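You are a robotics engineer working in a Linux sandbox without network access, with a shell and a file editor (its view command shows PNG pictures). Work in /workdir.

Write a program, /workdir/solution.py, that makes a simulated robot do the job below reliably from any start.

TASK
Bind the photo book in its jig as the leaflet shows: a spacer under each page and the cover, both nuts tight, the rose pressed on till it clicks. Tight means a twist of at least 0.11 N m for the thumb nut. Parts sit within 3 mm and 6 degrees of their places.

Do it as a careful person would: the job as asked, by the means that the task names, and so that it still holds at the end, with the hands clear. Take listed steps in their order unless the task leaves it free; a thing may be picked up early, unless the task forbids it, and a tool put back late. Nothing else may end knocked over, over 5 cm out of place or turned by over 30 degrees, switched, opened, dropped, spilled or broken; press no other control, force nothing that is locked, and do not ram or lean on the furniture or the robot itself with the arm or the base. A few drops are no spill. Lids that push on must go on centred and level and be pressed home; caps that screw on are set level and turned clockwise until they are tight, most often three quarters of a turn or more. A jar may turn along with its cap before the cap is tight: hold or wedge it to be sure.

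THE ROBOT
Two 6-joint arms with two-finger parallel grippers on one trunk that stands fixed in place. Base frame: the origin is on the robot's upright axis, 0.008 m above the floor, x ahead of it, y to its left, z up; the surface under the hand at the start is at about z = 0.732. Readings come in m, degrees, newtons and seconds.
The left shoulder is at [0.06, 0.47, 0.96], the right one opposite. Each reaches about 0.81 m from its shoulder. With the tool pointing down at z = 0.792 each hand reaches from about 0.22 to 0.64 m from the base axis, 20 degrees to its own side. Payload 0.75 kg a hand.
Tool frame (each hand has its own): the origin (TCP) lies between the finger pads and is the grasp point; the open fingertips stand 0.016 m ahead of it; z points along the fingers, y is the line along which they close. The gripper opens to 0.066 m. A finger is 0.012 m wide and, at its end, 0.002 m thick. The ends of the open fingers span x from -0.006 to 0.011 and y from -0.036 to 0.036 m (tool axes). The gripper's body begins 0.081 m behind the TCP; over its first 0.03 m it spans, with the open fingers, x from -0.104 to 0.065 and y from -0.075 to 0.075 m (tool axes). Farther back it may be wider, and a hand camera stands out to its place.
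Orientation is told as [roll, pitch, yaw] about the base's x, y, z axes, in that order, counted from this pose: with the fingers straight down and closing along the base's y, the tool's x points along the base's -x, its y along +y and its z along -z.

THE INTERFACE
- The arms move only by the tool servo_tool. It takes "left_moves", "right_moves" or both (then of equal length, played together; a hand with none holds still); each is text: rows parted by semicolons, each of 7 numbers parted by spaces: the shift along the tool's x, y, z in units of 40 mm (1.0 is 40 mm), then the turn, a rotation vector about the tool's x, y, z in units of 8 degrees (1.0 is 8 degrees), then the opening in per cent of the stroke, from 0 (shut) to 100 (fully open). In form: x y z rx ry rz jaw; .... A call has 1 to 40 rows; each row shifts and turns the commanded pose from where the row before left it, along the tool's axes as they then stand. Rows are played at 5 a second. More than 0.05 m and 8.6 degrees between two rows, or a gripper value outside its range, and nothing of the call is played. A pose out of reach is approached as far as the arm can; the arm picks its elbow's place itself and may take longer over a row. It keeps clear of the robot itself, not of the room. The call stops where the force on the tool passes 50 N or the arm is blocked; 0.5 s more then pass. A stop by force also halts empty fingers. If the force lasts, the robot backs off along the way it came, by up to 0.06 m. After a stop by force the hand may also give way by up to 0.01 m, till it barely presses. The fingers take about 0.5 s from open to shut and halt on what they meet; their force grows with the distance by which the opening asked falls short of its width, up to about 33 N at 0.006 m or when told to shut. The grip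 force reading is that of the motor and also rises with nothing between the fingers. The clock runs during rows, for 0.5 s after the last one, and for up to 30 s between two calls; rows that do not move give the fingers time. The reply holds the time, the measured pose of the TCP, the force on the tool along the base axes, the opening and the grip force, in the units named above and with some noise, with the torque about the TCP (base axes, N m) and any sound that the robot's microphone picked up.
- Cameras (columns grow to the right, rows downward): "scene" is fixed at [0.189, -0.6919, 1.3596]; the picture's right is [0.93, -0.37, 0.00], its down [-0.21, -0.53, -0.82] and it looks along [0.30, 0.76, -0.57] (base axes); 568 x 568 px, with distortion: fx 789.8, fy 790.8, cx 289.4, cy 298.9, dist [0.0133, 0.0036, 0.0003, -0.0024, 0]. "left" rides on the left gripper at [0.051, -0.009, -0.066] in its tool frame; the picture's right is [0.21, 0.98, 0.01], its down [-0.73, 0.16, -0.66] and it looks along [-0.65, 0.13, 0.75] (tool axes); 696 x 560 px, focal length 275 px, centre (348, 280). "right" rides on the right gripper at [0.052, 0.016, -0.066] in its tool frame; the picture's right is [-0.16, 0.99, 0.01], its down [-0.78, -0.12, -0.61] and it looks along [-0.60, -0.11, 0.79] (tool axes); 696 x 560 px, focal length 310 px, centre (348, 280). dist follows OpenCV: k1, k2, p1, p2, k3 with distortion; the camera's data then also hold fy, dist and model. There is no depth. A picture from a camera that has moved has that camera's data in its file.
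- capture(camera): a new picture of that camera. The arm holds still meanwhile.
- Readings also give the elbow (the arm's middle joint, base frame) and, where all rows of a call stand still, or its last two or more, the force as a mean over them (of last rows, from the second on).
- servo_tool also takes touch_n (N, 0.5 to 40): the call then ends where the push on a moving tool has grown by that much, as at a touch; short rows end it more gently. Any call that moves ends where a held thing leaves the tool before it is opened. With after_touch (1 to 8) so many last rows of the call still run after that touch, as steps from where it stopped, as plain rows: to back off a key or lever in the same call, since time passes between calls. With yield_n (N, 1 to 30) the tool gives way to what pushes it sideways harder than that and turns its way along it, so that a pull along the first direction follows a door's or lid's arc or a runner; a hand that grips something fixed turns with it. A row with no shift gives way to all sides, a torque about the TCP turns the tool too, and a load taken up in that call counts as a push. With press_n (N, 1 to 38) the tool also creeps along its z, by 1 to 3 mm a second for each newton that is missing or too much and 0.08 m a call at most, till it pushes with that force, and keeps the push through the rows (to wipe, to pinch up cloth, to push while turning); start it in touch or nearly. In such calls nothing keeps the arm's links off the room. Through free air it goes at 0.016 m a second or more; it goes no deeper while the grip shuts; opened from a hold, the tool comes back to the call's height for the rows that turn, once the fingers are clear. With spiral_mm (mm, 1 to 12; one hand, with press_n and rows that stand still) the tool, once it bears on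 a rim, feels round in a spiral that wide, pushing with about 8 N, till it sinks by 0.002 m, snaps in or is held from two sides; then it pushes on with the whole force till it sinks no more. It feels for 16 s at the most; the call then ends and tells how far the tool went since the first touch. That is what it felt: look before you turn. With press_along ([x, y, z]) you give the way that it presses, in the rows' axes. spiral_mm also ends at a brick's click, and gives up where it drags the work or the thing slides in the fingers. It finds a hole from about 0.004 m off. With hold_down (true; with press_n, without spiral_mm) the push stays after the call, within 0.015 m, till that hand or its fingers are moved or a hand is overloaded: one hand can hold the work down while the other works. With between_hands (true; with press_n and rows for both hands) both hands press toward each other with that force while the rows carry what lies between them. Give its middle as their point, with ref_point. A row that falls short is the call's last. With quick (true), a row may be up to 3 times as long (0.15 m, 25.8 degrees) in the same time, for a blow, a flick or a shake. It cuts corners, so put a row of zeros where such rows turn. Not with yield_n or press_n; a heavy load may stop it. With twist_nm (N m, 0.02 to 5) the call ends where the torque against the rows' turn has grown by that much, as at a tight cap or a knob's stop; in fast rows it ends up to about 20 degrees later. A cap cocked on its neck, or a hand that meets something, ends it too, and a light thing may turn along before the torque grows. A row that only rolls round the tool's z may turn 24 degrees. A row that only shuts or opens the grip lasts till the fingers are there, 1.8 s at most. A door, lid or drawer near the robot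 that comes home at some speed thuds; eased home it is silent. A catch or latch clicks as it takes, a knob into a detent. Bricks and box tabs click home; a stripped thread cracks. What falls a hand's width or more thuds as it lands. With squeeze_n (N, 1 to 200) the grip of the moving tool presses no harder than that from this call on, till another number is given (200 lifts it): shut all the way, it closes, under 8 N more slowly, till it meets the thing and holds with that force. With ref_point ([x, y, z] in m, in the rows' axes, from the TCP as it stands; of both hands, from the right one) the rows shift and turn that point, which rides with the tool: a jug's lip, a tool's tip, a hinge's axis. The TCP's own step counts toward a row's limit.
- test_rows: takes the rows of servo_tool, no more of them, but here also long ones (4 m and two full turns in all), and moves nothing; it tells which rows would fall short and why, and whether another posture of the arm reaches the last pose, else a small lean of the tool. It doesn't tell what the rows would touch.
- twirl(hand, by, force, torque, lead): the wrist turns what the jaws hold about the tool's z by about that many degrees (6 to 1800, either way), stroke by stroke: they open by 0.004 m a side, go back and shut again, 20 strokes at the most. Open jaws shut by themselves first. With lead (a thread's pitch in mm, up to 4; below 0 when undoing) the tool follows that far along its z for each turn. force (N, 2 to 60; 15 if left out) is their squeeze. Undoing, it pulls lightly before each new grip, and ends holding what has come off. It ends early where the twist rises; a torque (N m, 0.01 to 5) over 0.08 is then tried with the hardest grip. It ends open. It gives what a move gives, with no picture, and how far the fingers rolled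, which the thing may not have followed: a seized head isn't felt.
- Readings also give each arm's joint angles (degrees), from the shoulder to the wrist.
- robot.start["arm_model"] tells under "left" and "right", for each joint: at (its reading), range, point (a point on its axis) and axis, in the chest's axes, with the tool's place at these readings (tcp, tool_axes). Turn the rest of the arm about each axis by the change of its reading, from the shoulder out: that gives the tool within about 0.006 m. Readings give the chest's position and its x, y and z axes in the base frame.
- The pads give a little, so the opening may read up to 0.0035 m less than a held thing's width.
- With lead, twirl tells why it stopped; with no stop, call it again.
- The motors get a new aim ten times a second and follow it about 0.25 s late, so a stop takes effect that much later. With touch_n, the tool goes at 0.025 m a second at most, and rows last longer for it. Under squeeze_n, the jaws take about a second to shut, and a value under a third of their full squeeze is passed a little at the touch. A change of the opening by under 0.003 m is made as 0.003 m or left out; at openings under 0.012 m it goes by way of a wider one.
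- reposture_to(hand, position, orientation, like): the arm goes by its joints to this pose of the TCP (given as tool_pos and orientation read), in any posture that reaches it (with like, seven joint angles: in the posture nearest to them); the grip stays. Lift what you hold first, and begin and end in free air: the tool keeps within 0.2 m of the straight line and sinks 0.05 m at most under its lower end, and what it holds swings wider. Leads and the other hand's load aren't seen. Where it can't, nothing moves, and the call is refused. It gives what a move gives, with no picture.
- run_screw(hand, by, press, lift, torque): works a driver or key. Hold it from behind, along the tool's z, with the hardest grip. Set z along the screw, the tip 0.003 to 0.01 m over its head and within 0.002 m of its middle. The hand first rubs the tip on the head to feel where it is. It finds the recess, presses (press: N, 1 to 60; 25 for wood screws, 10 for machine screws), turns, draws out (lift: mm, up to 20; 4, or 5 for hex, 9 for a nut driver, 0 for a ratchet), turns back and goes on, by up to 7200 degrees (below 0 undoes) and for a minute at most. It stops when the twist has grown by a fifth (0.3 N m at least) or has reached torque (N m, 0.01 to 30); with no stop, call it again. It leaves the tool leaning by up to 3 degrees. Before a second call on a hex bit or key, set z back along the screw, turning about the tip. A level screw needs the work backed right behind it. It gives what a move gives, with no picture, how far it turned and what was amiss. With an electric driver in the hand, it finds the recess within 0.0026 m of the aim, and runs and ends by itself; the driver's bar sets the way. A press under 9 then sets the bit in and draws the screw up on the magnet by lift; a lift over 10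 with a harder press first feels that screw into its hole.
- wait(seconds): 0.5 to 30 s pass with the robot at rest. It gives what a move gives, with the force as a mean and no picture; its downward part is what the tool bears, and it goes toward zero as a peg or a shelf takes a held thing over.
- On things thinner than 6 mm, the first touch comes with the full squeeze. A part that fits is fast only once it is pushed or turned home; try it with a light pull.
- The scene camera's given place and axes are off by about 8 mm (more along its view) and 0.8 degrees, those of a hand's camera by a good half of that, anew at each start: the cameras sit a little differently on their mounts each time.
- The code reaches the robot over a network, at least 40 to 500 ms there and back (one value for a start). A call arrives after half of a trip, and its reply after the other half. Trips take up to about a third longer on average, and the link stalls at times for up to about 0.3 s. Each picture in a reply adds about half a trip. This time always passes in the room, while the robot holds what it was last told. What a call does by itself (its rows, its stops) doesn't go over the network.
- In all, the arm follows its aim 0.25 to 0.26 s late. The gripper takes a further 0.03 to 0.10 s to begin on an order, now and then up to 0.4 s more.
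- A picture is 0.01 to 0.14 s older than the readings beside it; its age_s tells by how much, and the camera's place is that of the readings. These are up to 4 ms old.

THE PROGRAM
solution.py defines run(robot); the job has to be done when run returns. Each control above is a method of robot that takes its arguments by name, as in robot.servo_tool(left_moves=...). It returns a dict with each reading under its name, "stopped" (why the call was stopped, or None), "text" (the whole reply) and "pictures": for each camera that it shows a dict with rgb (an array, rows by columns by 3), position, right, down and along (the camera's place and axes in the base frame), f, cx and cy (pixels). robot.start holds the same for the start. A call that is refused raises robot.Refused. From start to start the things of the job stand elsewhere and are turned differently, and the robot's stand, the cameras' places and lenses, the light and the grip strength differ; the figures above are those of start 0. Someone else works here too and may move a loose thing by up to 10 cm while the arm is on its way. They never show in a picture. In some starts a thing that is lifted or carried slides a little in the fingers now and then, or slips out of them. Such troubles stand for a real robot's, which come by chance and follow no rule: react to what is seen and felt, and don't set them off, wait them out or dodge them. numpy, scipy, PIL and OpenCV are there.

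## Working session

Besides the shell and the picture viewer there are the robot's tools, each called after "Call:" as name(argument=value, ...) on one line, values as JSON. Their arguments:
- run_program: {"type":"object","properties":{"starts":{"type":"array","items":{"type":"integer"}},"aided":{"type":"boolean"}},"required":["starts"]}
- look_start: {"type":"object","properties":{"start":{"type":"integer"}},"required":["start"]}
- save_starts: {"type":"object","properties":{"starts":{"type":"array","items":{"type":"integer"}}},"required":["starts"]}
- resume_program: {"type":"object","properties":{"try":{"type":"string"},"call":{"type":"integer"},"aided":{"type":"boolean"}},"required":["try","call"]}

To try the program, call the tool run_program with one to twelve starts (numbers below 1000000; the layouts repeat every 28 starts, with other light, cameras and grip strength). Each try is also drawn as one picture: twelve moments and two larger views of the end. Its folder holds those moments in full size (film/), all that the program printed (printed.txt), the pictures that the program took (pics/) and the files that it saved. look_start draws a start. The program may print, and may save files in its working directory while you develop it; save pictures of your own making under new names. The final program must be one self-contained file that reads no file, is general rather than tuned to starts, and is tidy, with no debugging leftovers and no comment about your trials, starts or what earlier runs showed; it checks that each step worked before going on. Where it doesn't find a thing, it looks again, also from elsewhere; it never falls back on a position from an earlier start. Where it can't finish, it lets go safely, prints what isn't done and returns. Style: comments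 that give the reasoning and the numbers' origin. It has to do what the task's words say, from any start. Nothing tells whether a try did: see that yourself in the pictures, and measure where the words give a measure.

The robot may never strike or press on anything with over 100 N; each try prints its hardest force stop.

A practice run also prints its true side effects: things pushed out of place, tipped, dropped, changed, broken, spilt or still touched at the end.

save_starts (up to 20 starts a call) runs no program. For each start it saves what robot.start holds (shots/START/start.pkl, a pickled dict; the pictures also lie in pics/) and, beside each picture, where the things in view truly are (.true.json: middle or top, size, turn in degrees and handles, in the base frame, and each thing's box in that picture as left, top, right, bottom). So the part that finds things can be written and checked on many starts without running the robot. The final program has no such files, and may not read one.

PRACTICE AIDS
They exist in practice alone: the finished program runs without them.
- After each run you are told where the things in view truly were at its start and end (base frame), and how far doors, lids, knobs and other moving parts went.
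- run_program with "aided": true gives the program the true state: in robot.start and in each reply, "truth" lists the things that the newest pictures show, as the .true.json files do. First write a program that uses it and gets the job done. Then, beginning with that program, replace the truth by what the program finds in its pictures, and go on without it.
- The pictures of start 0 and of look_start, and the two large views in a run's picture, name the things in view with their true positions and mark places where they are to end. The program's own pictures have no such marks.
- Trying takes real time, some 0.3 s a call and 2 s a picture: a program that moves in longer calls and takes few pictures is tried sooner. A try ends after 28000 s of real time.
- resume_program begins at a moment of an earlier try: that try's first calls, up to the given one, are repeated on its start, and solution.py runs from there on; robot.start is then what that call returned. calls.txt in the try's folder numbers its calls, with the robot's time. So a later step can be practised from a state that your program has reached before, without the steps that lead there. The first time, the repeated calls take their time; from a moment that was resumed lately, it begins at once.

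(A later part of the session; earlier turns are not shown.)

```bash
cd /workdir && cat src/f_parts.py src/h_plan.py
```

```text
# ------------------------------------------------------------------------------- parts

# The kit's nominal sizes in mm, measured from close pictures; its true scale is fitted.
# A flat part's frame lies in its top face, x along its length, y toward its holes.
HOLE_X, HOLE_Y, POST_TOP = 36, 20, 44.2
PEG_Y = -8.05
SIDES = (1, -1)
BOARD = (0, 0, 55, 29, -3, 0, 0)
PHOTO_FRAME = [(0, -10, 45, 15, 0, 4, 0)] + [(21.7 * s, -10, 19.05, 10.9, 4.05, 4.05, 1) for s in SIDES]
HOLES = [(HOLE_X * s, HOLE_Y, 2.9, 0, 0, 0) for s in SIDES]
POSTS = [(HOLE_X * s, HOLE_Y, r, low, top, 0) for s in SIDES for r, low, top in ((2.5, 0, 41), (1.5, POST_TOP, POST_TOP))]
SHAPES = {
    "page": Shape([BOARD] + PHOTO_FRAME, HOLES),
    "back": Shape([BOARD] + PHOTO_FRAME, POSTS),
    "cover": Shape([BOARD] + [(33.1 * s, -9.35, 15.4, 13.8, 0, 0, -1) for s in SIDES]
                   + [(x * s, -9.4, 6.35, 11.8, 0, 0, 1) for s in SIDES for x in (25.95, 40.2)], HOLES),
    "spacer": Shape([(0, 0, 55, 8, -4, 0, -1)], [(HOLE_X * s, 0, 3, 0, 0, 0) for s in SIDES]),
    "nut": Shape([], [(0, 0, 9.35, -12, 0, 0), (0, 0, 2.55, 0, 0, 0)]),
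    "rose": Shape([], [(0, 0, 11, -2, -2, -1)]),
}
JIG = Shape([(55 * s, 28 * t, 14, 14, -3, 2.8, 0) for s in SIDES for t in SIDES])
WIDTH = {"page": 58, "cover": 58, "spacer": 16, "nut": 18.7, "rose": 17.7}
THICKNESS = {"page": 3, "cover": 3, "spacer": 4, "nut": 12, "rose": 16}
ROUND = ("nut", "rose")
HUES = {"pink": 342, "blue": 211, "yellow": 41, "green": 133}       # of the pages' frames, in degrees


class Part:
    """A part and where it was last seen. A page goes by its colour, any other part by its kind."""

    def __init__(self, name, T):
        self.name, self.kind, self.T = name, kind_of(name), T
        self.lost, self.mishaps = False, 0


def kind_of(name):
    return "page" if name in HUES else name


# ---------------------------------------------------------------------------- planning

TILTS = np.arange(-10, 41, 5)           # beyond these the camera sees too little, or the housing is too low
NEVER = 1000                            # the cost of what cannot be done


def grip_pose(along, turn, tilt, depth):
    """The tool in a part's frame, with its fingertips' lower corner at that depth below the top."""
    R = tool_axes(turn, tilt)
    corners = TIPS @ R.T
    share = 0.5 - 0.42 * np.clip(tilt / (20 * DEG), -1, 1)      # a leaning pad touches near one corner
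    touch = corners[0] + share * (corners[1] - corners[0])
    return pose([along - touch[0], -touch[1], -depth - corners[:, 2].min()], R)


def grips(kind, scale):
    """The ways to hold a part, as tool poses in its frame, and what each costs.

    The first index runs over the turns under which the part looks the same. Best is a deep
    grip, near the middle, square to the part, and on a flat part tilted so that the camera is
    straight above it. Shallow and skewed grips gain a centimetre or two of reach.
    """
    mm = MM * scale
    if kind in ROUND:
        ways = [(grip_pose(0, 0, tilt * DEG, (THICKNESS[kind] - short) * mm), (tilt / 15) ** 2 + short - 2)
                for short in (2, 7) for tilt in TILTS[2:]]
    else:
        ways = [(grip_pose(back * np.cos(turn) * mm, turn + skew * DEG, tilt * DEG, (3.2 if kind == "spacer" else 2.8) * MM),
                 ((tilt - 20) / 13) ** 2 + ((back - 6) / 32) ** 4 + abs(skew))
                for turn in ([0] if kind == "spacer" else [0, np.pi]) for back in range(-50, 51, 10) for tilt in TILTS
                for skew in ((-12, 0, 12) if back >= 40 and tilt >= 20 and kind != "spacer" else [0])]
    twins = np.linspace(0, 2 * np.pi, 48 if kind in ROUND else 2 if kind == "spacer" else 1, endpoint=False)
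    return np.array([pose(R=rz(a)) @ [G for G, _ in ways] for a in twins]), np.array([cost for _, cost in ways])


def finger_points(opening):
    """Points on both fingers, which widen from the tip up (slopes traced from pictures)."""
    return np.array([[x, side * (opening / MM / 2 + out * (2.6 + 0.44 * h)), 16.2 - h]
                     for h in (0, 2, 4, 7, 11, 16, 23, 31, 40, 50, 60) for x in np.linspace(-1.7 - 0.38 * h, 8.1 + 0.2 * h, 4)
                     for out in (0, 1) for side in SIDES]) * MM


def reach_cost(arm, tools):
    """For an array of tool poses: each, and the pose at carrying height above it, has to be in reach."""
    like = arm.chain.backward(pose([0.45, 0.1 * arm.sign, TABLE_GUESS], DOWN))
    spare = np.minimum(*(room(arm.chain.reading(raised(tools, h), like)) for h in (0, 0.06))) / DEG
    cramped = np.maximum(25 - arm.from_walls(tools) / MM, 0) / 4
    return np.where(spare < 0, NEVER, np.maximum(7 - spare, 0) ** 2 / 8 + cramped ** 2)


class Bench:
    """What lies where, as far as it is known."""

    COUNTS = {"page": 4, "cover": 1, "spacer": 5, "nut": 2, "rose": 1}

    def __init__(self, views, marks):
        middle = marks[(abs(marks[:, 2] - TABLE_GUESS - 0.013) < 0.03) & (abs(marks[:, 1]) < 0.3)]
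        boards = find(views, "page", 0.97, np.median(middle[:, 2]), 5, 0.03)
        # The back board looks like a page, but for the posts that stand on it.
        posts = [Fit(nearest(views, b.T), Shape([], POSTS), b.T, b.scale, [1e-4] * 7, (1,)).quality for b in boards]
        if max(posts, default=0) < 0.65:
            raise Trouble("the back board with its posts was not found")
        self.book = levelled(boards[np.argmax(posts)].T)
        self.scale = np.median([b.scale for b in boards])
        self.mm = MM * self.scale
        self.table = self.book[2, 3] - 3 * self.mm
        self.bound, self.loose = [Part("back", self.book)], []
        for kind in self.COUNTS:
            self.update(views, kind)
        self.rests = [p.T for p in self.loose if WIDTH[p.kind] > 50 and lean(p.T) < 3 * DEG]
        self.map_mat(views)

    def at(self, x, y, z):
        """A pose in the book, from nominal mm."""
        return self.book @ pose(np.array([x, y, z]) * self.mm)

    def shift_book(self, T):
        for part in self.bound:
            part.T = T @ inv(self.book) @ part.T
        self.book = T

    def update(self, views, kind, height=12 * MM):
        """Notes the loose parts of a kind that the pictures show."""
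        for fit in find(views, kind, self.scale, self.table + height, self.COUNTS[kind] + (kind == "page")):
            def same(part):
                return WIDTH.get(part.kind, 58) == WIDTH[kind] and norm(part.T[:3, 3] - fit.T[:3, 3]) < 6 * MM
            if not any(same(p) for p in self.bound):
                unique = self.COUNTS.get(fit.name, 1) == 1
                self.loose = [p for p in self.loose if not same(p) and not (unique and p.name == fit.name)]
                self.loose.append(Part(fit.name, self.stood(kind, fit.T)))

    def stood(self, kind, T):
        """A small round part shows its lean and height poorly; one that is nearly upright on the mat is so."""
        top = self.table + THICKNESS[kind] * self.mm
        if kind not in ROUND:
            return T
        return pose([T[0, 3], T[1, 3], top if abs(T[2, 3] - top) < 4 * MM else T[2, 3]])

    def map_mat(self, views):
        """How far each spot of the mat is from anything. The mat is the plain area round the jig."""
        self.grid = level_grid(*BENCH, 2 * MM, self.table)
        edges, seen = zip(*(level_edges(view, self.grid) for view in views))
        seen = np.sum(seen, 0)
        plain = (np.sum(np.abs(edges) > 0.45, 0) < 0.45 * seen) & (seen > 2)
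        areas, _ = ndimage.label(ndimage.binary_opening(plain, iterations=3))
        round_jig = areas[(norm(self.grid - self.book[:3, 3]) < 0.14) & (areas > 0)]
        self.spare = ndimage.distance_transform_edt(np.isin(areas, round_jig)) * 2 * MM

    def spots(self, part):
        """Poses in which a part can be put down: on bare mat, or a board on a rest that is free."""
        half = np.array([WIDTH[part.kind] if part.kind in ROUND else 110, WIDTH[part.kind]]) * self.mm / 2
        outline = np.array([[x * half[0], y * half[1], 0] for x in np.linspace(-1, 1, 13) for y in np.linspace(-1, 1, 7)])
        places = self.grid[::5, ::5][self.spare[::5, ::5] > max(half[1], 22 * MM)] + UP * THICKNESS[part.kind] * self.mm
        free = self.spare > 4 * MM
        others = [p for p in self.loose if p is not part]
        for other in others:
            free &= SHAPES[other.kind].distance(put(inv(other.T), self.grid) / self.mm) > 10
        found = []
        for turn in [0] if part.kind in ROUND else np.arange(0, 180 if part.kind == "spacer" else 360, 15) * DEG:
            cells = ((places[:, None] + outline @ rz(turn).T - self.grid[0, 0]) / (2 * MM))[..., :2]
            fits = ndimage.map_coordinates(free, np.moveaxis(cells, -1, 0), order=0).all(1)
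            found += [pose(p, rz(turn)) for p in places[fits]]
        found = [found[i] for i in np.random.default_rng(0).permutation(len(found))[:500]]
        for T in self.rests if WIDTH[part.kind] > 50 else []:
            if all(SHAPES[p.kind].distance(put(inv(p.T) @ T, outline) / self.mm).min() > 5 for p in others):
                found += [levelled(T), levelled(T) @ pose(R=rz(np.pi))]
        return np.reshape(found, (-1, 4, 4))

    def clearance(self, part, tools, at_book=False):
        """For an array of tool poses: the room (mm) between other things and a hand shut on the part."""
        things = [(SHAPES[p.kind], p.T) for p in self.loose + ([] if at_book else self.bound) if p is not part]
        things.append((JIG, self.book))
        fingers = finger_points(WIDTH[part.kind] * self.mm) @ tools[..., :3, :3].swapaxes(-1, -2) + tools[..., None, :3, 3]
        least = np.full(fingers.shape[:-1], 20.0)
        for shape, T in things:
            outline = put(T, shape.rows[:, :3] * self.mm)
            near = np.all((fingers > outline.min(0) - [0.02, 0.02, 1]) & (fingers < outline.max(0) + 0.02), -1)
            least[near] = np.minimum(least[near], shape.distance(put(inv(T), fingers[near]) / self.mm) * self.scale)
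        # The body has to pass over the book, the rests (17 mm high with their boards) and,
        # farther out, the things of other jobs (up to 35 mm).
        tops = np.vstack([put(p.T, SHAPES[p.kind].rows[::3, :3] * self.mm) for p in self.bound[:1] + self.bound[-3:]])
        tops = (tops - tools[..., None, :3, 3]) @ tools[..., :3, :3]
        faces = np.unique(ConvexHull(BODY).equations.round(5), axis=0)
        over_book = (tops @ faces[:, :3].T + faces[:, 3]).max(-1).min(-1) / MM - 2
        body = BODY @ tools[..., :3, :3].swapaxes(-1, -2) + tools[..., None, :3, 3]
        over_rest = (body[..., 2] - self.table) / MM - np.where(norm(body[..., :2] - self.book[:2, 3]) > 0.28, 35, 17)
        return np.min([least.min(-1), over_book, over_rest.min(-1)], 0)

    @property
    def height(self):
        """Of the stack on the back board, in nominal mm."""
        return sum(THICKNESS[p.kind] for p in self.bound[1:] if p.kind not in ROUND)


class Move:
    """The cheapest next move toward a goal: an arm, a grip, and where the part is to go.

    Often no single grip is in reach both at the part and at the book, as for a page that lies
    the wrong way round at the far side. Then the part is put down on the way, once or twice,
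    and stop is True. Costs are tables over arms and grips.
    """

    STOP = 12           # what putting a part down is worth, against awkward grips

    def __init__(self, bench, arms, part, goal, dice):
        G, own = grips(part.kind, bench.scale)

        def costs(T):
            table = np.array([reach_cost(arm, T @ G) for arm in arms])
            usable = table.min(0) < NEVER
            spare = bench.clearance(part, T @ G[usable], T is goal)
            table[:, usable] += np.where(spare < 2.5, NEVER, np.maximum(7 - spare, 0) ** 2 / 3)
            return table

        taking, leaving = costs(part.T), costs(goal)
        first = taking.min(1) + own + dice.random((len(arms), len(own))) * 2 * part.mishaps     # vary what failed
        last = leaving.min(1) + own
        total, self.to, self.stop = first + last, goal, False
        spots = bench.spots(part) if first.min() + self.STOP + 2 * last.min() < min(total.min(), NEVER) else []
        if len(spots):
            there = np.stack([reach_cost(arm, spots[:, None, None] @ G[::1 + len(G) // 12]).min(1) for arm in arms], 1) + own
            onward = self.STOP + (there + last).min((1, 2))
            last = np.minimum(last, (there + onward[:, None, None]).min(0))
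            for k in np.argsort((first + there).min((1, 2)) + (there + last).min((1, 2)))[np.arange(12) ** 2 % len(spots)]:
                exact = costs(spots[k])
                via = first + exact.min(1) + own + self.STOP + (exact.min(1) + own + last).min()
                if via.min() < total.min():
                    total, self.to, self.stop, leaving = via, spots[k], True, exact
        a, g = np.unravel_index(total.argmin(), total.shape)
        self.part, self.arm, self.cost = part, arms[a], total[a, g]
        self.grip = G[taking[a, :, g].argmin(), g]
        # Of the turns under which the part looks the same, the one that suits the arm there.
        self.twin = G[leaving[a, :, g].argmin(), g] @ inv(self.grip)
```

```bash
cd /workdir && cat src/b_view.py src/c_fit.py src/e_survey.py src/g_seek.py; cat dev.py sm.py
```

```text
# ---------------------------------------------------------------------------- pictures

def given_pose(picture):
    axes = np.c_[picture["right"], picture["down"], picture["along"]]
    return pose(picture["position"], rot(turn_of(axes)))


# One finger in the tool's frame, its pad at y = 0 (mm, traced from pictures of the hand).
FINGER = np.array([[-2, 0, 16.5], [7.8, 0, 16.5], [-2, 2.6, 16.5], [7.8, 2.6, 16.5],
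                   [-41, 10, -85], [21, 6, -45], [-41, 48, -85], [22, 29, -45], [19, 22, -26]]) * MM


class View:
    """A hand camera's picture, with the joint angles that it was taken at."""

    def __init__(self, chain, picture, opening):
        self.chain, self.opening = chain, opening
        self.f = picture["f"]
        self.centre = np.array([picture["cx"], picture["cy"]]) - 0.5
        self.rgb = np.ascontiguousarray(picture["rgb"], np.uint8)
        if "dist" in picture:
            K = np.array([[self.f, 0, self.centre[0]], [0, self.f, self.centre[1]], [0, 0, 1]])
            lens = K.copy()
            lens[1, 1] = picture["fy"]
            self.rgb = cv2.undistort(self.rgb, lens, np.array(picture["dist"], float), None, K)
        self.q = chain.backward(given_pose(picture) @ inv(chain.given_mount))
        self.place()

    def place(self, slip=np.zeros(6)):
        """Works out the camera's pose, and the pixels that the fingers leave free."""
        self.T = nudged(self.chain.camera(self.q), slip)
        self.tool = self.T @ inv(self.chain.mount())
        self.free = np.ones(self.rgb.shape[:2], np.uint8)
        for side in (1, -1):
            self.hide(put(self.tool, (FINGER + [0, self.opening / 2, 0]) * [1, side, 1]))
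        self.field = edge_field(self.rgb, self.free, 1.5)

    def hide(self, corners):
        """Leaves out the pixels that a convex body covers."""
        points = put(inv(self.T), corners)
        pixels = points[:, :2] / np.maximum(points[:, 2:], 2 * MM) * self.f + self.centre
        hull = cv2.convexHull(pixels.round().astype(np.int32))
        cv2.fillConvexPoly(self.free, hull, 0)
        cv2.polylines(self.free, [hull], True, 0, 5)

    def pixels(self, points):
        p = put(inv(self.T), points)
        depth = p[..., 2:]
        return np.where(depth > 5 * MM, p[..., :2] / np.maximum(depth, MM) * self.f + self.centre, -99)

    def sees(self, pixels):
        return sample(self.free, pixels, cv2.INTER_NEAREST) > 0


def sample(image, pixels, how=cv2.INTER_LINEAR):
    grid = pixels if pixels.ndim == 3 else pixels[None]
    values = cv2.remap(image, grid.astype(np.float32), None, how)
    return values if pixels.ndim == 3 else values[0]


def level_grid(low, high, step, z):
    """Points of a level plane; the first index runs along x, the second along y."""
    x, y = np.meshgrid(np.arange(low[0], high[0], step), np.arange(low[1], high[1], step), indexing="ij")
    return np.stack([x, y, np.full_like(x, z)], -1)


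# ------------------------------------------------------------------------- calibration

TABLE_GUESS = 0.732                     # the task's figure; good to a centimetre or two
BENCH = np.array([0.12, -0.48]), np.array([0.74, 0.44])     # what lies between the arms


def shared_points(views):
    """Marks on the table that two pictures share: (picture, pixel) twice, and a rough place.

    The pictures are first laid flat on the table by the readings, so that a mark looks the
    same from every side and lies within a few centimetres of its partner.
    """
    step = 0.7 * MM
    grid = level_grid(*BENCH, step, TABLE_GUESS + 0.015)
    sift, found = cv2.SIFT_create(900, contrastThreshold=0.02), []
    for view in views:
        pixels = view.pixels(grid)
        sight = view.T[:3, 3] - grid
        usable = view.sees(pixels) & (sight[..., 2] > 0.5 * norm(sight))
        flat = sample(cv2.cvtColor(view.rgb, cv2.COLOR_RGB2GRAY), pixels)
        marks = sift.detect(flat, cv2.erode(usable.astype(np.uint8), np.ones((11, 11))))
        marks = list({m.pt: m for m in marks if m.size < 16}.values())
        for mark in marks:
            mark.angle = 0
        marks, looks = sift.compute(flat, marks)
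        found.append((grid[0, 0] + step * np.reshape([(m.pt[1], m.pt[0], 0) for m in marks], (-1, 3)), looks))
    which, pixels, places = [], [], []
    for i, (here, looks) in enumerate(found):
        for j, (there, others) in enumerate(found[:i]):
            if min(len(here), len(there)) < 10:
                continue
            near = (norm(here[:, None] - there) < 0.07).astype(np.uint8)
            pairs = np.reshape([(m[0].queryIdx, m[0].trainIdx)
                                for m in cv2.BFMatcher().knnMatch(looks, others, 2, near)
                                if len(m) == 2 and m[0].distance < 0.7 * m[1].distance], (-1, 2))
            if len(pairs) < 10:
                continue
            agree = cv2.findHomography(here[pairs[:, 0], :2] / MM, there[pairs[:, 1], :2] / MM, cv2.RANSAC, 5)[1]
            if agree.sum() < 10:
                continue
            for a, b in pairs[agree.ravel() > 0]:
                which.append((i, j))
                pixels.append((views[i].pixels(here[a]), views[j].pixels(there[b])))
                places.append((here[a] + there[b]) / 2)
    return np.array(which), np.array(pixels), np.array(places)


def calibrate(chains, views):
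    """Bundle adjustment over both arms' errors. Returns the marks' places."""
    which, pixels, X = shared_points(views)
    if len(X) < 200:
        raise Trouble("the pictures share too few marks to calibrate the arms")
    n, size = len(views), len(chains[0].errors)
    shared = size * len(chains)
    # Spreads: the task's figures for joints and mounts. Each picture may besides be a
    # little off by itself, being up to 0.14 s older than its readings.
    arm_spread = [1 * DEG] + [3 * DEG] * 5 + [8 * MM] * 3 + [0.4 * DEG] * 3 + [1 * DEG, 2 * DEG, 5 * DEG] + [3 * MM] * 3
    stiff = 1 / np.array(arm_spread * len(chains) + ([0.15 * MM] * 3 + [0.04 * DEG] * 3) * n) ** 2
    x = np.r_[np.concatenate([c.errors for c in chains]), np.zeros(6 * n)]
    focal = np.array([v.f for v in views])[which][..., None]
    rays = (pixels - np.array([v.centre for v in views])[which]) / focal
    for blur in (30, 20, 10, 6, 4, 2, 2, 1, 1, 0.5, 0.5, 0.3, 0.3, 0.3, 0.3, 0.3):
        cameras, D = [], np.c_[np.zeros((6 * n, shared)), np.eye(6 * n)]
        for i, view in enumerate(views):
            at = size * chains.index(view.chain)
            errors = x[at:at + size]
            T = view.chain.camera(view.q, errors)
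            for k, e in enumerate(np.eye(size) * 1e-5):
                D[6 * i:6 * i + 6, at + k] = gap(T, view.chain.camera(view.q, errors + e)) / 1e-5
            cameras.append(nudged(T, x[shared + 6 * i:]))
        C = np.array(cameras)[which]
        d = X[:, None] - C[..., :3, 3]
        Y = np.einsum("nki,nkij->nkj", d, C[..., :3, :3])
        depth = np.maximum(Y[..., 2:], 0.02)
        miss = (Y[..., :2] / depth - rays) * focal
        P = np.concatenate([np.broadcast_to(np.eye(2), (len(X), 2, 2, 2)), -(Y[..., :2] / depth)[..., None]], -1)
        error = norm(miss.reshape(-1, 4))
        weight = (1 / np.hypot(1, error / blur) / 0.3)[:, None, None]       # marks are good to 0.3 px
        JX = (P * (focal / depth * weight)[..., None]) @ C[..., :3, :3].swapaxes(-1, -2)
        JC = np.zeros((len(X), 4, 12))
        for k in (0, 1):
            JC[:, 2 * k:2 * k + 2, 6 * k:6 * k + 6] = np.concatenate([-JX[:, k], np.cross(JX[:, k], d[:, k, None])], -1)
        JX, r = JX.reshape(-1, 4, 3), (miss * weight).reshape(-1, 4, 1)
        # Each mark's place is eliminated on its own, which leaves a small dense system.
        solve_x = np.linalg.inv(JX.swapaxes(1, 2) @ JX + np.eye(3)) @ JX.swapaxes(1, 2)
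        rest = np.eye(4) - JX @ solve_x
        columns = np.repeat((6 * which[..., None] + np.arange(6)).reshape(-1, 1, 12), 4, 1)
        A = sparse.csr_matrix(((rest @ JC).ravel(), columns.ravel(), np.arange(4 * len(X) + 1) * 12),
                              shape=(4 * len(X), 6 * n))
        step = -np.linalg.solve(D.T @ (A.T @ A).toarray() @ D + np.diag(stiff),
                                D.T @ (A.T @ (rest @ r).ravel()) + stiff * x)
        X = X - (solve_x @ (r + JC @ (D @ step)[columns[:, 0], None]))[..., 0]
        x = x + step
    for k, chain in enumerate(chains):
        chain.errors = x[size * k:size * (k + 1)]
    for i, view in enumerate(views):
        view.place(x[shared + 6 * i:])
    if np.median(error) > 0.6:
        raise Trouble("the pictures do not agree with any calibration of the arms")
    return X[error < 0.5]


# ------------------------------------------------------------- shapes and edge fitting

class Shape:
    """The edges of a part: upright boxes and cylinders, given in mm.

    A box is (x, y, half length, half width, bottom, top, shade), a cylinder is
    (x, y, radius, bottom, top, shade). Where bottom equals top it is only an outline.
    Shade is 1 for what is lighter than its surroundings, -1 for darker, 0 for either.
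    """

    def __init__(self, boxes=(), cylinders=()):
        self.boxes, self.cylinders = list(boxes), list(cylinders)
        rows = []                       # point, tangent, outward, shade, > 0 on top and < 0 at the bottom
        for x, y, a, b, bottom, top, shade in boxes:
            for out, reach, half in (((1, 0), a, b), ((-1, 0), a, b), ((0, 1), b, a), ((0, -1), b, a)):
                for t in np.linspace(1 - half, half - 1, int(4 + half / 2.5)):
                    for z in {bottom, top}:
                        rows.append([x + out[0] * reach - out[1] * t, y + out[1] * reach + out[0] * t, z,
                                     -out[1], out[0], 0, *out, 0, shade, 2 * z - bottom - top])
        for x, y, r, bottom, top, shade in cylinders:
            for a in np.linspace(0, 2 * np.pi, int(12 + 2.5 * r), endpoint=False):
                c, s = np.cos(a), np.sin(a)
                for z in {bottom, top}:
                    rows.append([x + r * c, y + r * s, z, -s, c, 0, c, s, 0, shade, 2 * z - bottom - top])
        self.rows = np.array(rows, float)

    def edges(self, eye):
        """The rows that can be seen from eye (mm, in the part's frame)."""
        facing = np.sum((eye - self.rows[:, :3]) * self.rows[:, 6:9], 1) > 0
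        rows = self.rows.copy()
        rows[facing & (rows[:, 10] > 0), 9] = 0         # beyond this edge lies the part's own side
        rows = [rows[facing | (rows[:, 10] >= 0)]]
        for x, y, r, bottom, top, shade in self.cylinders:
            away = np.hypot(eye[0] - x, eye[1] - y)
            if top > bottom and away > 1.5 * r:
                for a in np.arctan2(eye[1] - y, eye[0] - x) + np.array([1, -1]) * np.arccos(r / away):
                    c, s = np.cos(a), np.sin(a)
                    rows.append([[x + r * c, y + r * s, z, 0, 0, 1, c, s, 0, shade, 0]
                                 for z in np.arange(bottom + 0.5, top, 2)])
        return np.vstack(rows)

    def distance(self, points):
        """How far points (mm) are from the part; for one in it or under it, below 0."""
        solids = ([(x, y, a, b, 0, top) for x, y, a, b, _, top, _ in self.boxes]
                  + [(x, y, 0, 0, r, top) for x, y, r, _, top, _ in self.cylinders])
        found = []
        for x, y, a, b, r, top in solids:
            d = abs(points[..., :2] - [x, y]) - [a, b]
            beside, above = norm(np.maximum(d, 0)) + np.minimum(d.max(-1), 0) - r, points[..., 2] - top
            found.append(np.where(above > 0, np.hypot(np.maximum(beside, 0), above), beside))
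        return np.min(found, 0)


def find_edges(view, shape, T, scale, reach):
    """Seeks the picture's edge across each edge point of the shape, up to reach (m) away.

    Gives the points, their normals in the picture, where along these the edges lie (px),
    how far that is from the shape (px), and how clear each edge is (0 to 1).
    """
    rows = shape.edges(put(inv(T), view.T[:3, 3]) / (MM * scale))
    at, ahead, out = (view.pixels(put(T, (rows[:, :3] + d) * MM * scale))
                      for d in (0, rows[:, 3:6] / 10, rows[:, 6:9] / 10))
    seen = view.sees(at)
    rows, at, tangent, out = rows[seen], at[seen], (ahead - at)[seen], (out - at)[seen]
    if len(rows) == 0:
        return None
    tangent /= norm(tangent)[:, None] + 1e-9
    normal = tangent[:, ::-1] * [1, -1]
    normal *= np.where(np.sum(normal * out, 1) < 0, -1, 1)[:, None]
    span = max(1.5, reach * view.f / norm(view.T[:3, 3] - T[:3, 3]))
    steps = np.arange(-int(2 * span) - 3, int(2 * span) + 4) / 2
    line = at[:, None] + steps[:, None] * normal[:, None]
    profile = sum(sample(view.rgb, line + k * tangent[:, None]).astype(float) for k in (-1.5, -0.5, 0.5, 1.5)) / 4
    slope = profile[:, 2:] - profile[:, :-2]
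    steep = norm(slope) / np.sqrt(3)
    # An edge between two dark things counts for more than the same step between light ones.
    strength = steep / np.sqrt((profile[:, 1:-1].mean(-1) + 15) / 128)
    peak = ((steep[:, 1:-1] >= steep[:, 2:]) & (steep[:, 1:-1] > steep[:, :-2])
            & (slope[:, 1:-1].sum(-1) * rows[:, 9:10] <= 0) & view.sees(line)[:, 2:-2])
    merit = peak * np.minimum(strength[:, 1:-1], 25) * np.exp(-(steps[2:-2] / span) ** 2)
    i, k = np.arange(len(rows)), merit.argmax(1) + 1
    a, b, c = steep[i, k - 1], steep[i, k], steep[i, k + 1]
    off = steps[k + 1] + np.clip((a - c) / np.minimum(a - 2 * b + c, -1e-6) / 4, -0.25, 0.25)
    clear = np.clip((strength[i, k] - 2) / 5, 0, 1) * peak[i, k - 1]        # the grain is 1 to 2 levels
    return rows[:, :3] * MM, normal, np.sum(normal * at, 1) + off, off, clear


class Fit:
    """A shape's pose, refined until its edges lie on those of the pictures.

    spread tells how far the pose may be from its first guess, along and about the part's own
    axes, and in scale. quality is the share of the edge points in view that found an edge.
    """

    def __init__(self, views, shape, T, scale, spread, reaches=(4, 2.5, 1.5, 1, 0.7)):
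        guess, first_scale = T, scale
        axes = np.eye(7)
        axes[:3, :3] = axes[3:6, 3:6] = T[:3, :3]
        prior = axes @ np.diag(1 / np.square(spread)) @ axes.T
        for reach in reaches:
            found = [(v, find_edges(v, shape, T, scale, reach * MM)) for v in views]
            for soften in (1, 0.5, 0.25):
                H, g = prior.copy(), prior @ np.r_[gap(guess, T), scale - first_scale]
                for view, edges in found:
                    if edges is None:
                        continue
                    points, normal, target, _, clear = edges
                    arm = points @ T[:3, :3].T
                    p = put(inv(view.T), arm * scale + T[:3, 3])
                    flat = np.sum(normal * p[:, :2], 1) / p[:, 2]
                    miss = flat * view.f + normal @ view.centre - target
                    J = (np.c_[normal, -flat] * view.f / p[:, 2:]) @ view.T[:3, :3].T
                    J = np.c_[J, np.cross(arm * scale, J), np.sum(J * arm, 1)]
                    blur = np.maximum(0.5, soften * reach * MM * view.f / p[:, 2])
                    weight = clear / (1 + (miss / blur) ** 2) ** 2
                    H += (J.T * weight) @ J
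                    g += (J.T * weight) @ miss
                step = -np.linalg.solve(H, g)
                T, scale = nudged(T, step), scale + step[6]
        self.T, self.scale = T, scale
        found = [find_edges(v, shape, T, scale, 0) for v in views]
        hits = np.concatenate([[0]] + [e[4] * np.exp(-(e[3] / 1.2) ** 4) for e in found if e is not None])
        self.seen = len(hits) / len(shape.rows)
        self.quality = hits.mean() * min(1, self.seen / 0.3)


# ------------------------------------------------------------------------------ survey

# Looks for the calibration: the spot looked at (x, and y toward the arm's own side), the
# hand's yaw and tilt in degrees, and the camera's height. They turn every wrist joint widely,
# which tells the errors apart, and together they cover the bench.
LOOKS = [(0.42, 0.05, 20, 5, 0.32), (0.45, 0.18, -10, 10, 0.28), (0.45, 0.05, -50, 25, 0.20),
         (0.50, 0.10, -105, 25, 0.26), (0.36, 0.05, -90, 5, 0.18), (0.33, 0.20, 20, 25, 0.26),
         (0.42, 0.05, 50, 0, 0.18), (0.42, 0.15, 100, 25, 0.20), (0.35, 0.05, 150, 5, 0.20),
         (0.50, 0.15, 170, 25, 0.24)]


def park(arm):
    rest = pose([0.3, 0.45 * arm.sign, 1.0], DOWN)
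    if norm(gap(arm.T, rest)[:3]) > 0.05:
        arm.travel(rest)


def look_at(arm, x, y, yaw, tilt, height, farthest=0.47):
    """A picture of a spot from above. The hand stays short of x = farthest, where the leaflet may stand."""
    R = tool_axes(-arm.sign * yaw * DEG, tilt * DEG)
    sight = R @ [-0.3, 0, 1]
    p = [x, y, TABLE_GUESS + 0.01] + sight * height / sight[2] - R @ arm.chain.given_mount[:3, 3]
    p[0] = np.clip(p[0], 0.2, farthest)
    inward = ([0.25, 0.35 * arm.sign, 0] - p) * [1, 1, 0]
    poses = [pose(p + share * inward, R) for share in np.arange(0, 1, 0.03)]
    arm.travel(max(poses, key=lambda T: min(room(arm.chain.reading(T)), 5 * DEG)))
    return arm.look()


def survey(arms):
    views = []
    for arm, other in (arms, arms[::-1]):
        park(other)
        views += [look_at(arm, x, y * arm.sign, *rest) for x, y, *rest in LOOKS]
    return views




# ----------------------------------------------------------------------------- seeking

def edge_field(rgb, usable, blur):
    """Each pixel's edge as a complex number: twice the normal's angle, and a length that
    nears 1 for any clear edge. Exposure and colour cast then hardly matter, and prints
    such as dots cancel out along a line."""
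    image = np.sqrt(rgb.astype(np.float32) + 10)
    slope = cv2.Sobel(image, -1, 1, 0) + 1j * cv2.Sobel(image, -1, 0, 1)
    field = (slope ** 2).sum(-1) / ((abs(slope) ** 2).sum(-1) + 10) * cv2.erode(usable, np.ones((3, 3)))
    return cv2.GaussianBlur(np.dstack([field.real, field.imag]).astype(np.float32), (0, 0), blur)


def level_edges(view, grid):
    """A picture's edges on a level grid of 2 mm, and which cells it shows."""
    pixels = view.pixels(grid)
    seen = view.sees(pixels) & (norm(view.T[:3, 3] - grid) < 2.2 * (view.T[2, 3] - grid[0, 0, 2]))
    smooth = cv2.GaussianBlur(view.rgb, (0, 0), 0.7 * MM * view.f / (view.T[2, 3] - grid[0, 0, 2]))
    field = edge_field(sample(smooth, pixels), seen.astype(np.uint8), 0.6)
    return field[..., 0] + 1j * field[..., 1], seen


def sightings(views, shape, scale, z, turns):
    """Level poses at height z where one picture by itself shows the shape, the best first."""
    size, step, found = 256, 2 * MM, []
    rows, stencils = shape.rows[(shape.rows[:, 10] >= 0) & (shape.rows[:, 2] < 5)], []
    for turn in turns:
        points, out = rows[:, :3] @ rz(turn).T * scale * MM / step, rows[:, 6:9] @ rz(turn).T
        stencil = np.zeros((size, size), np.complex64)
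        np.add.at(stencil, tuple(points[:, :2].round().astype(int).T), (out[:, 1] + 1j * out[:, 0]) ** 2 / len(rows))
        stencils.append(np.conj(fft.fft2(stencil)))
    stencils = np.array(stencils)
    for view in views:
        low = view.T[:2, 3] - size * step / 2
        grid = level_grid(low, low + (size - 0.5) * step, step, z)
        match = fft.ifft2(fft.fft2(level_edges(view, grid)[0]) * stencils).real
        best = match.max(0) * np.all((grid[..., :2] > BENCH[0]) & (grid[..., :2] < BENCH[1]), -1)
        for i, j in np.argwhere((best == ndimage.maximum_filter(best, 9)) & (best > 0.25)):
            found.append((best[i, j], view.T[:3, 3], pose(grid[i, j], rz(turns[match[:, i, j].argmax()]))))
    return sorted(found, key=lambda f: -f[0])


def settle(views, shape, T, scale, spread, ray):
    """Random search near T for the pose that suits all pictures; a Fit can finish from there.

    spread is along and about the part's axes; ray is a further doubt, along a line of sight.
    """
    dice = np.random.default_rng(0)
    steps = dice.normal(size=(400, 6)) * spread
    steps[:, :3] += dice.normal(size=(400, 1)) * (ray @ T[:3, :3])
    outlines = [shape.edges(put(inv(T), v.T[:3, 3]) / MM)[::1 + len(shape.rows) // 80] for v in views]
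    for _ in range(9):
        R = T[:3, :3] @ Rotation.from_rotvec(steps[:, 3:]).as_matrix()
        score = np.zeros(len(steps))
        for view, rows in zip(views, outlines):
            at, ahead = (view.pixels((rows[:, :3] + d) @ R.swapaxes(1, 2) * scale * MM + put(T, steps[:, None, :3]))
                         for d in (0, rows[:, 3:6]))
            normal = (ahead - at) @ [1j, -1]
            normal /= abs(normal) + 1e-9
            score += ((sample(view.field, at) @ [1, -1j]) * normal ** 2).real.mean(1)
        best = steps[np.argsort(-score)[:25]]
        jitter = dice.multivariate_normal(np.zeros(6), 0.6 * np.cov(best.T), 175, check_valid="ignore")
        steps = np.r_[best, np.tile(best, (7, 1)) + jitter]
    return T @ pose(best[0, :3], rot(best[0, 3:]))


def nearest(views, T, count=8):
    """The pictures that show a place best."""
    showing = [v for v in views if v.sees(v.pixels(T[None, :3, 3]))[0]]
    return sorted(showing, key=lambda v: norm(v.T[:3, 3] - T[:3, 3]))[:count]


def tint(views, kind, T, scale):
    """Hue (degrees), saturation and value of a part's top. A page's blank photos serve as white."""
    ring = np.array([rz(a)[:, 0] for a in range(12)]) * 6
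    rim = np.array([[x, y, 4] for x in range(-40, 41, 10) for y in (-23, 3)])
    colours = []
    for view in views:
        pixels = view.pixels(put(T, (rim if kind == "page" else ring) * MM * scale))
        whites = view.pixels(put(T, np.r_[ring + [22, -10, 4], ring + [-22, -10, 4]] * MM * scale))
        if view.sees(pixels).any() and (kind != "page" or view.sees(whites).any()):
            white = np.median(sample(view.rgb, whites)[view.sees(whites)], 0) if kind == "page" else 255
            colours.append(np.median(sample(view.rgb, pixels)[view.sees(pixels)], 0) / (white + 1))
    return cv2.cvtColor(np.float32([[np.median(colours or [np.zeros(3)], 0)]]), cv2.COLOR_RGB2HSV)[0, 0]


def name_by_colour(kind, hue, saturation, value):
    """The name of a part with this shape and colour, or None if the kit has no such part."""
    if kind == "page":
        return min(HUES, key=lambda name: abs(wrap((HUES[name] - hue) * DEG)))
    crimson = abs(wrap((hue + 10) * DEG)) < 25 * DEG and saturation > 0.55
    suits = {"cover": value > 0.4, "spacer": value < 0.55 and saturation < 0.45, "nut": not crimson, "rose": crimson}
    return kind if suits[kind] else None


def convinces(fit, kind, allowance=0):
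    """Right fits reach 0.8 to 1 and wrong ones about 0.7; the rose's petals make a poor circle."""
    return fit.quality + allowance > (0.5 if kind == "rose" else 0.76)


def find(views, kind, scale, z, count, scale_doubt=1e-4):
    """Named fits of up to count parts of a kind that lie about at height z."""
    turns = [0] if kind in ROUND else np.arange(0, 180, 3) if kind == "spacer" else np.arange(0, 360, 4)
    roll = 30 if kind == "spacer" else 3            # a strip may lean on its long edge
    spread = np.array([3 * MM, 2 * MM, 2 * MM, roll * DEG, 4 * DEG, 2 * DEG])
    fits = []
    for _, eye, T in sightings(views, SHAPES[kind], scale, z, np.array(turns) * DEG)[:120]:
        ray = (T[:3, 3] - eye) / norm(T[:3, 3] - eye)
        near = nearest(views, T)
        if len(near) < 2 or any(norm(np.cross(f.T[:3, 3] - eye, ray)) < 8 * MM for f in fits):
            continue
        T = settle(near, SHAPES[kind], T, scale, spread, ray * 7 * MM)
        fit = Fit(near, SHAPES[kind], T, scale, [5 * MM] * 3 + [6 * DEG] * 3 + [scale_doubt], (2, 1.5, 1, 0.7))
        fit.name = name_by_colour(kind, *tint(near, kind, fit.T, scale))
        if convinces(fit, kind) and fit.name and all(norm(f.T[:3, 3] - fit.T[:3, 3]) > 8 * MM for f in fits):
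            fits.append(fit)
        if len(fits) == count:
            break
    return fits


def refit(views, kind, T, scale, spread):
    """Fits a part near T; spread (mm and degrees, in its own axes) is how far off it is likely to be."""
    spread = np.array(spread) * np.repeat([MM, DEG], 3)
    fit = Fit(views, SHAPES[kind], T, scale, [*spread, 1e-4], (2, 1.5, 1, 0.7))
    for wider in (1, 2.5):
        if fit.quality < 0.88:
            guess = settle(views, SHAPES[kind], T, scale, wider * spread, np.zeros(3))
            other = Fit(views, SHAPES[kind], guess, scale, [*spread, 1e-4], (2, 1.5, 1, 0.7))
            fit = other if other.quality > fit.quality + 0.04 else fit
    return fit


import glob,pickle,time,sys,os,json
for _f in sorted(glob.glob('/workdir/src/*.py')): exec(compile(open(_f).read(),_f,'exec'))
from mont import mont
np.set_printoptions(suppress=True,linewidth=200,precision=2)
def show(e): return f'dq {e[:6]/DEG} m {e[6:9]/MM} {e[9:12]/DEG} sag {e[12:15]/DEG} sh {e[15:]/MM}'
def load5():
    st=pickle.load(open('shots/0/start.pkl','rb'));ch={s:Chain(st,s) for s in('right','left')}
    A=pickle.load(open('runs/005_start0/log.pkl','rb'))
    return ch,[View(ch[l[1]],l[3]['pictures'][l[1]],l[2][l[1]+'_opening']) for l in A if l[0]=='cap'],[l[1] for l in A if l[0]=='other']
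def flat(v,T,lo,hi,res=.125*MM,z=0,grid=10,gamma=1):
    g=level_grid(np.array(lo)*MM,np.array(hi)*MM,res,z*MM).transpose(1,0,2)
    o=np.ascontiguousarray((255*(sample(v.rgb,v.pixels(put(T,g)),cv2.INTER_CUBIC)[...,::-1]/255)**gamma).astype(np.uint8))
    if grid:
        for x in range(-200,200,grid):
            for y in range(-200,200,grid):
                p=(int(round((x-lo[0])*MM/res)),int(round((y-lo[1])*MM/res)));cv2.drawMarker(o,p,(255,0,0) if x*y else (0,0,255),0,7)
    return o
def plot(series,out,w=1100,h=170):
    ims=[]
    for name,Y,rng in series:
        im=np.full((h,w,3),255,np.uint8);Y=np.array(Y).reshape(len(Y),-1)
        cv2.line(im,(0,h//2),(w,h//2),(200,200,200));cv2.line(im,(0,0),(w,0),(0,0,0))
        for k in range(Y.shape[1]):
            p=np.c_[np.linspace(5,w-5,len(Y)),h/2-Y[:,k]/rng*h/2].astype(np.int32);col=[(0,0,255),(0,160,0),(255,0,0),(0,0,0),(200,0,200),(0,180,180)][k]
            cv2.polylines(im,[p],False,col,1,cv2.LINE_AA)
            for x in p: cv2.circle(im,tuple(int(i) for i in x),2,col,-1)
        cv2.putText(im,f'{name} +-{rng}',(5,15),0,.5,(0,0,0));ims.append(im)
    cv2.imwrite(out,np.vstack(ims))
def loadviews(path):
    cs,vs=pickle.load(open(path,'rb'));ch=[]
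    for d in cs:
        c=Chain.__new__(Chain);c.__dict__.update(d);c.errors=np.r_[c.errors,np.zeros(18)][:18];ch.append(c)
    V=[]
    for d in vs:
        v=View.__new__(View);v.__dict__.update(d);v.chain=ch[d['chain']];V.append(v)
    return ch,V
def crops(V,p,half=.08,size=300,n=10,draw=None):
    o=[]
    p=np.array(p,float)
    for v in sorted([v for v in V if v.sees(v.pixels(p[None]))[0]],key=lambda v:norm(v.T[:3,3]-p))[:n]:
        c=v.pixels(p);r=half*v.f/put(inv(v.T),p)[2];s=size/2/r
        M=np.array([[s,0,size/2-s*c[0]],[0,s,size/2-s*c[1]]]);im=cv2.warpAffine(v.rgb[...,::-1],M,(size,size),flags=cv2.INTER_CUBIC)
        for P in (draw or []):
            for x in v.pixels(P)@M[:,:2].T+M[:,2]: cv2.circle(im,tuple((x*8).round().astype(int).tolist()),6,(0,255,0),-1,cv2.LINE_AA,3)
        o.append(im)
    return o
def cal(i):
    ch,V=loadviews(f'cal/{i}.pkl')
    for v in V: v.place(gap(v.chain.camera(v.q),v.T))
    return ch,V,np.load(f'cal/X{i}.npy')
U=np.array([MM]*3+[DEG]*3)
def log(*a): print(*a)
def fakearms(ch,B=None):
    A=[]
    for c,s in zip(ch,('right','left')):
        a=Arm.__new__(Arm);a.chain=c;a.side=s;a.sign=1 if s=='left' else -1;a.leaflet=np.array([-1,0,0,1.]);A.append(a)
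    return A
def bench(i):
    B=Bench.__new__(Bench);B.__dict__.update(pickle.load(open(f'cal/bench{i}.pkl','rb')))
    B.loose=[Part(*p) for p in B.loose];B.bound=[Part(*p) for p in B.bound];return B
import sys,glob
from mont import mont
f=sorted(glob.glob(glob.glob(f'runs/{sys.argv[1]}*')[0]+'/s*.jpg'));sel=eval('f['+sys.argv[2]+']') if ':' in sys.argv[2] else [f[int(i)] for i in sys.argv[2].split(',')]
c=int(sys.argv[3]) if len(sys.argv)>3 else 4
mont(sel,'v/a.png',c,min(1,1.75/c));print(len(f))
```

```bash
cd /workdir && for s in 2 4 7 14; do echo == $s; grep -c MISSED runs/021_start$s/log.txt; grep -E "cost|MISSED|TROUBLE|seated|nohome" runs/021_start$s/log.txt | cut -c1-110; done
```

```text
== 2
9
  0 spacer left cost 0.0  [364.39  74.71 762.37] tilt 20 u 14 t 18.8
  3       nohome [-0.45  0.38 -0.95  0.28 -0.5  -0.18]
  6     seated [-0.29 -0.23  0.49 -0.28  0.06 -0.01] q0.86
  8 pink left cost 0.0  [369.94 276.95 762.33] tilt 20 u -14 t 105.9
 11       nohome [-1.22 -0.24 -0.82 -0.2   0.66 -0.11]
 13       nohome [ 0.4   0.56 -0.42  0.53  0.14  0.1 ]
 14     MISSED
 16     seated [-1.13  0.62 -0.05  0.04 -0.21  0.03] q0.95
 18 spacer left cost 0.0  [359.47  29.78 761.72] tilt 20 u 5 t 179.3
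 24     seated [-0.09 -0.17 -0.81 -0.24  0.03  0.36] q0.93
 26 blue right cost 1.8  [ 498.19 -131.28  762.08] tilt 30 u 36 t 36.8
 32     MISSED
 34     MISSED
 38     seated [ 1.08  0.97  0.03  0.23  0.1  -0.17] q0.89
 40 spacer left cost 0.1  [347.6  126.33 762.58] tilt 20 u -5 t 252.1
 46     MISSED
 48     seated [-0.87  0.   -0.82  0.09  0.16 -0.05] q0.94
 50 yellow left cost 0.0  [459.59 256.71 762.63] tilt 20 u -14 t 381.9
 53       nohome [ 0.03  0.   -1.01 -0.16 -0.08  0.15]
 56     MISSED
 58     MISSED
 62     seated [-0.11 -0.45  0.12  0.03  0.07  0.4 ] q0.91
 64 spacer left cost 0.0  [344.12 153.34 762.24] tilt 20 u 14 t 454.4
 70     seated [-0.91  0.31 -0.76 -0.32  0.23  0.1 ] q0.93
 72 green right cost 1.3  [ 340.95 -194.09  762.36] tilt 25 u 35 t 327.7
 77       nohome [-0.21 -0.1  -1.45 -0.45  0.12  0.03]
 78     seated [ 0.27 -0.05  0.22  0.23  0.04 -0.23] q0.89
 80 spacer left cost 0.3  [372.86 -38.38 762.04] tilt 20 u -24 t 507.3
 86     seated [ 0.68  0.58 -0.86 -0.14  0.18  0.29] q0.95
 88 cover right cost 1.2  [ 420.86 -155.01  762.31] tilt 25 u 35 t 585.1
 91       nohome [-0.37 -0.02 -1.69  0.09  0.54  0.16]
 94     MISSED
 96     MISSED
100     MISSED
102     seated [-0.13  0.38 -0.16  0.19  0.24  0.25] q0.95
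== 4
0
  0 spacer right cost 0.0  [ 311.78 -141.74  745.57] tilt 20 u 14 t 34.8
  6     seated [ 0.56 -0.23  0.87  1.21  0.01 -0.04] q0.71
  8 pink left cost 0.0  [522.58 166.9  743.72] tilt 20 u -14 t 19.2
 14     seated [ 0.09 -0.44 -0.39 -0.01  0.05 -0.  ] q0.89
 16 spacer right cost 0.0  [308.27 -60.71 745.53] tilt 20 u 14 t 91.2
 22     seated [-0.92 -0.81 -0.71 -0.18  0.93  0.29] q0.95
 24 blue right cost 0.0  [ 324.13 -234.65  744.86] tilt 20 u 14 t 180.4
 30     seated [-0.18 -0.54  0.04  0.45  0.17  0.2 ] q0.90
 32 spacer left cost 0.0  [308.49  47.57 745.62] tilt 20 u 14 t 138.0
 38     seated [ 0.24  1.15 -0.76  0.01  0.13 -0.01] q0.93
 40 yellow left cost 0.0  [426.27 184.41 744.25] tilt 20 u -14 t 269.2
 46     seated [-0.32  0.89 -0.24  0.01  0.01  0.23] q0.89
 48 spacer right cost 0.0  [ 313.03 -100.14  744.9 ] tilt 20 u 14 t 223.4
 54     seated [ 0.24 -1.63 -1.03  0.03  0.33 -0.12] q0.94
 56 green left cost 0.0  [338.14 199.51 744.44] tilt 20 u -14 t 324.6
 61       nohome [ 0.54  0.31  0.47  0.07 -0.06 -0.07]
 62     seated [-0.07  0.76 -0.04  0.1   0.01  0.22] q0.89
 64 spacer left cost 0.0  [322.75  14.63 744.77] tilt 20 u 14 t 419.0
 70     seated [-0.09 -0.22 -0.98 -0.31  0.29  0.24] q0.93
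 72 cover right cost 0.0  [ 424.01 -214.94  744.57] tilt 20 u 14 t 371.8
 78     seated [ 0.37 -0.92 -0.61  0.28  0.31 -0.21] q0.95
== 7
1
  0 spacer left cost 0.0  [302.59 161.77 757.02] tilt 20 u -14 t 17.6
  6     seated [ 0.86  0.04  0.3   0.13 -0.43 -0.63] q0.81
  8 pink left cost 0.0  [483.35 265.62 755.68] tilt 20 u -14 t 85.2
 11       nohome [0.02 0.11 0.96 0.36 0.75 0.04]
 14     seated [-0.35  0.59  0.05  0.04 -0.07 -0.47] q0.87
 16 spacer left cost 0.0  [326.5  -12.52 757.72] tilt 20 u 14 t 135.2
 19       nohome [ 0.84 -0.15  1.75  0.23 -0.27  0.12]
 19   TROUBLE the fingers did not get down beside the part
 19 spacer left cost 0.0  [307.93 104.68 757.26] tilt 20 u 14 t 156.5
 25     MISSED
 27     seated [-0.84 -0.04 -0.39 -0.5   1.08  0.3 ] q0.92
 29 blue left cost 0.3  [ 392.9  -118.01  756.62] tilt 25 u -15 t 206.8
 32       nohome [-0.12  0.21  1.96  0.46 -0.15 -0.17]
 32       nohome [-0.03 -0.29  1.48  0.55 -0.12 -0.17]
 35     seated [0.1  0.34 0.19 0.04 0.07 0.07] q0.89
 37 spacer left cost 0.0  [327.89  35.24 756.72] tilt 20 u 14 t 263.1
 43     seated [-0.04 -0.43 -0.65 -0.61  0.2   0.39] q0.91
 45 yellow right cost 12.3 STOP [477.35 -98.94 756.61] tilt 20 u -14 t 35.4
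 50 yellow left cost 0.3  [ 393.43 -117.86  756.34] tilt 25 u -15 t 309.9
 56     seated [ 0.12 -0.26 -0.01 -0.06 -0.13  0.4 ] q0.85
 58 spacer left cost 0.0  [317.8   80.54 757.29] tilt 20 u 14 t 396.7
 64     seated [-0.03  0.34 -0.8   0.19  0.57 -0.42] q0.95
 66 green left cost 0.0  [396.48 264.88 755.4 ] tilt 20 u -14 t 438.7
 72     seated [ 0.1  -0.89  0.1  -0.12  0.13 -0.05] q0.88
 74 spacer left cost 0.5  [325.8   -8.9  757.12] tilt 20 u 14 t 486.2
 80     seated [ 0.09  0.92 -0.69 -0.3  -0.16  0.12] q0.89
 82 cover left cost 0.0  [571.95 257.54 755.86] tilt 20 u -14 t 519.0
 85       nohome [-0.11 -0.44  1.24 -0.55 -0.05 -0.08]
 88     seated [ 0.71 -0.9  -0.25 -0.32  0.29  0.29] q0.97
== 14
7
  0 spacer right cost 0.0  [276.99  -3.88 750.65] tilt 20 u -14 t 35.5
  6     seated [ 0.59 -0.35  1.32 -0.55 -0.4  -0.45] q0.77
  8 pink left cost 0.0  [302.   224.64 748.69] tilt 20 u -14 t 18.0
 14     seated [-0.63  1.64 -0.37 -0.09  0.    0.04] q0.86
 16 spacer right cost 0.0  [299.65  46.24 750.18] tilt 20 u -14 t 84.6
 22     MISSED
 24     MISSED
 28     seated [-0.42 -0.42 -0.99 -3.19 -0.79  0.25] q0.91
 30 blue right cost 0.0  [ 422.48 -188.01  748.8 ] tilt 20 u 14 t 216.1
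 36     MISSED
 38     MISSED
 42     MISSED
 44     MISSED
 46     MISSED
 50     seated [-0.51 -1.38  0.09  0.08  0.42  0.07] q0.85
 52 spacer left cost 0.0  [329.31 115.91 739.34] tilt 20 u -14 t 142.9
 55       nohome [0.36 0.02 1.3  0.51 0.52 0.15]
 58     seated [-0.46  0.63 -1.29  0.09  0.32 -0.09] q0.88
 60 yellow right cost 0.0  [ 324.4  -206.68  749.48] tilt 20 u 14 t 320.4
 66     seated [ 0.8   0.07  0.17 -0.09  0.01  0.05] q0.86
 68 spacer right cost 0.0  [264.56 -64.11 748.24] tilt 20 u -14 t 414.6
 74     seated [-0.8  -0.02 -1.08  0.13  0.44 -0.06] q0.93
 76 green left cost 0.0  [383.16 210.55 748.12] tilt 20 u -14 t 373.1
 79       nohome [ 0.28  0.02 -1.01  0.    0.52  0.28]
 82     seated [0.42 0.14 0.01 0.05 0.36 0.11] q0.87
 84 spacer left cost 0.0  [315.44  73.53 746.44] tilt 20 u -5 t 503.2
 90     seated [-0.22  0.28 -1.37 -0.05  0.34  0.18] q0.87
 92 cover left cost 0.0  [489.4  196.34 747.69] tilt 20 u -14 t 544.3
 98     seated [-0.33  0.47 -0.32 -0.23  0.58 -0.09] q0.92
```

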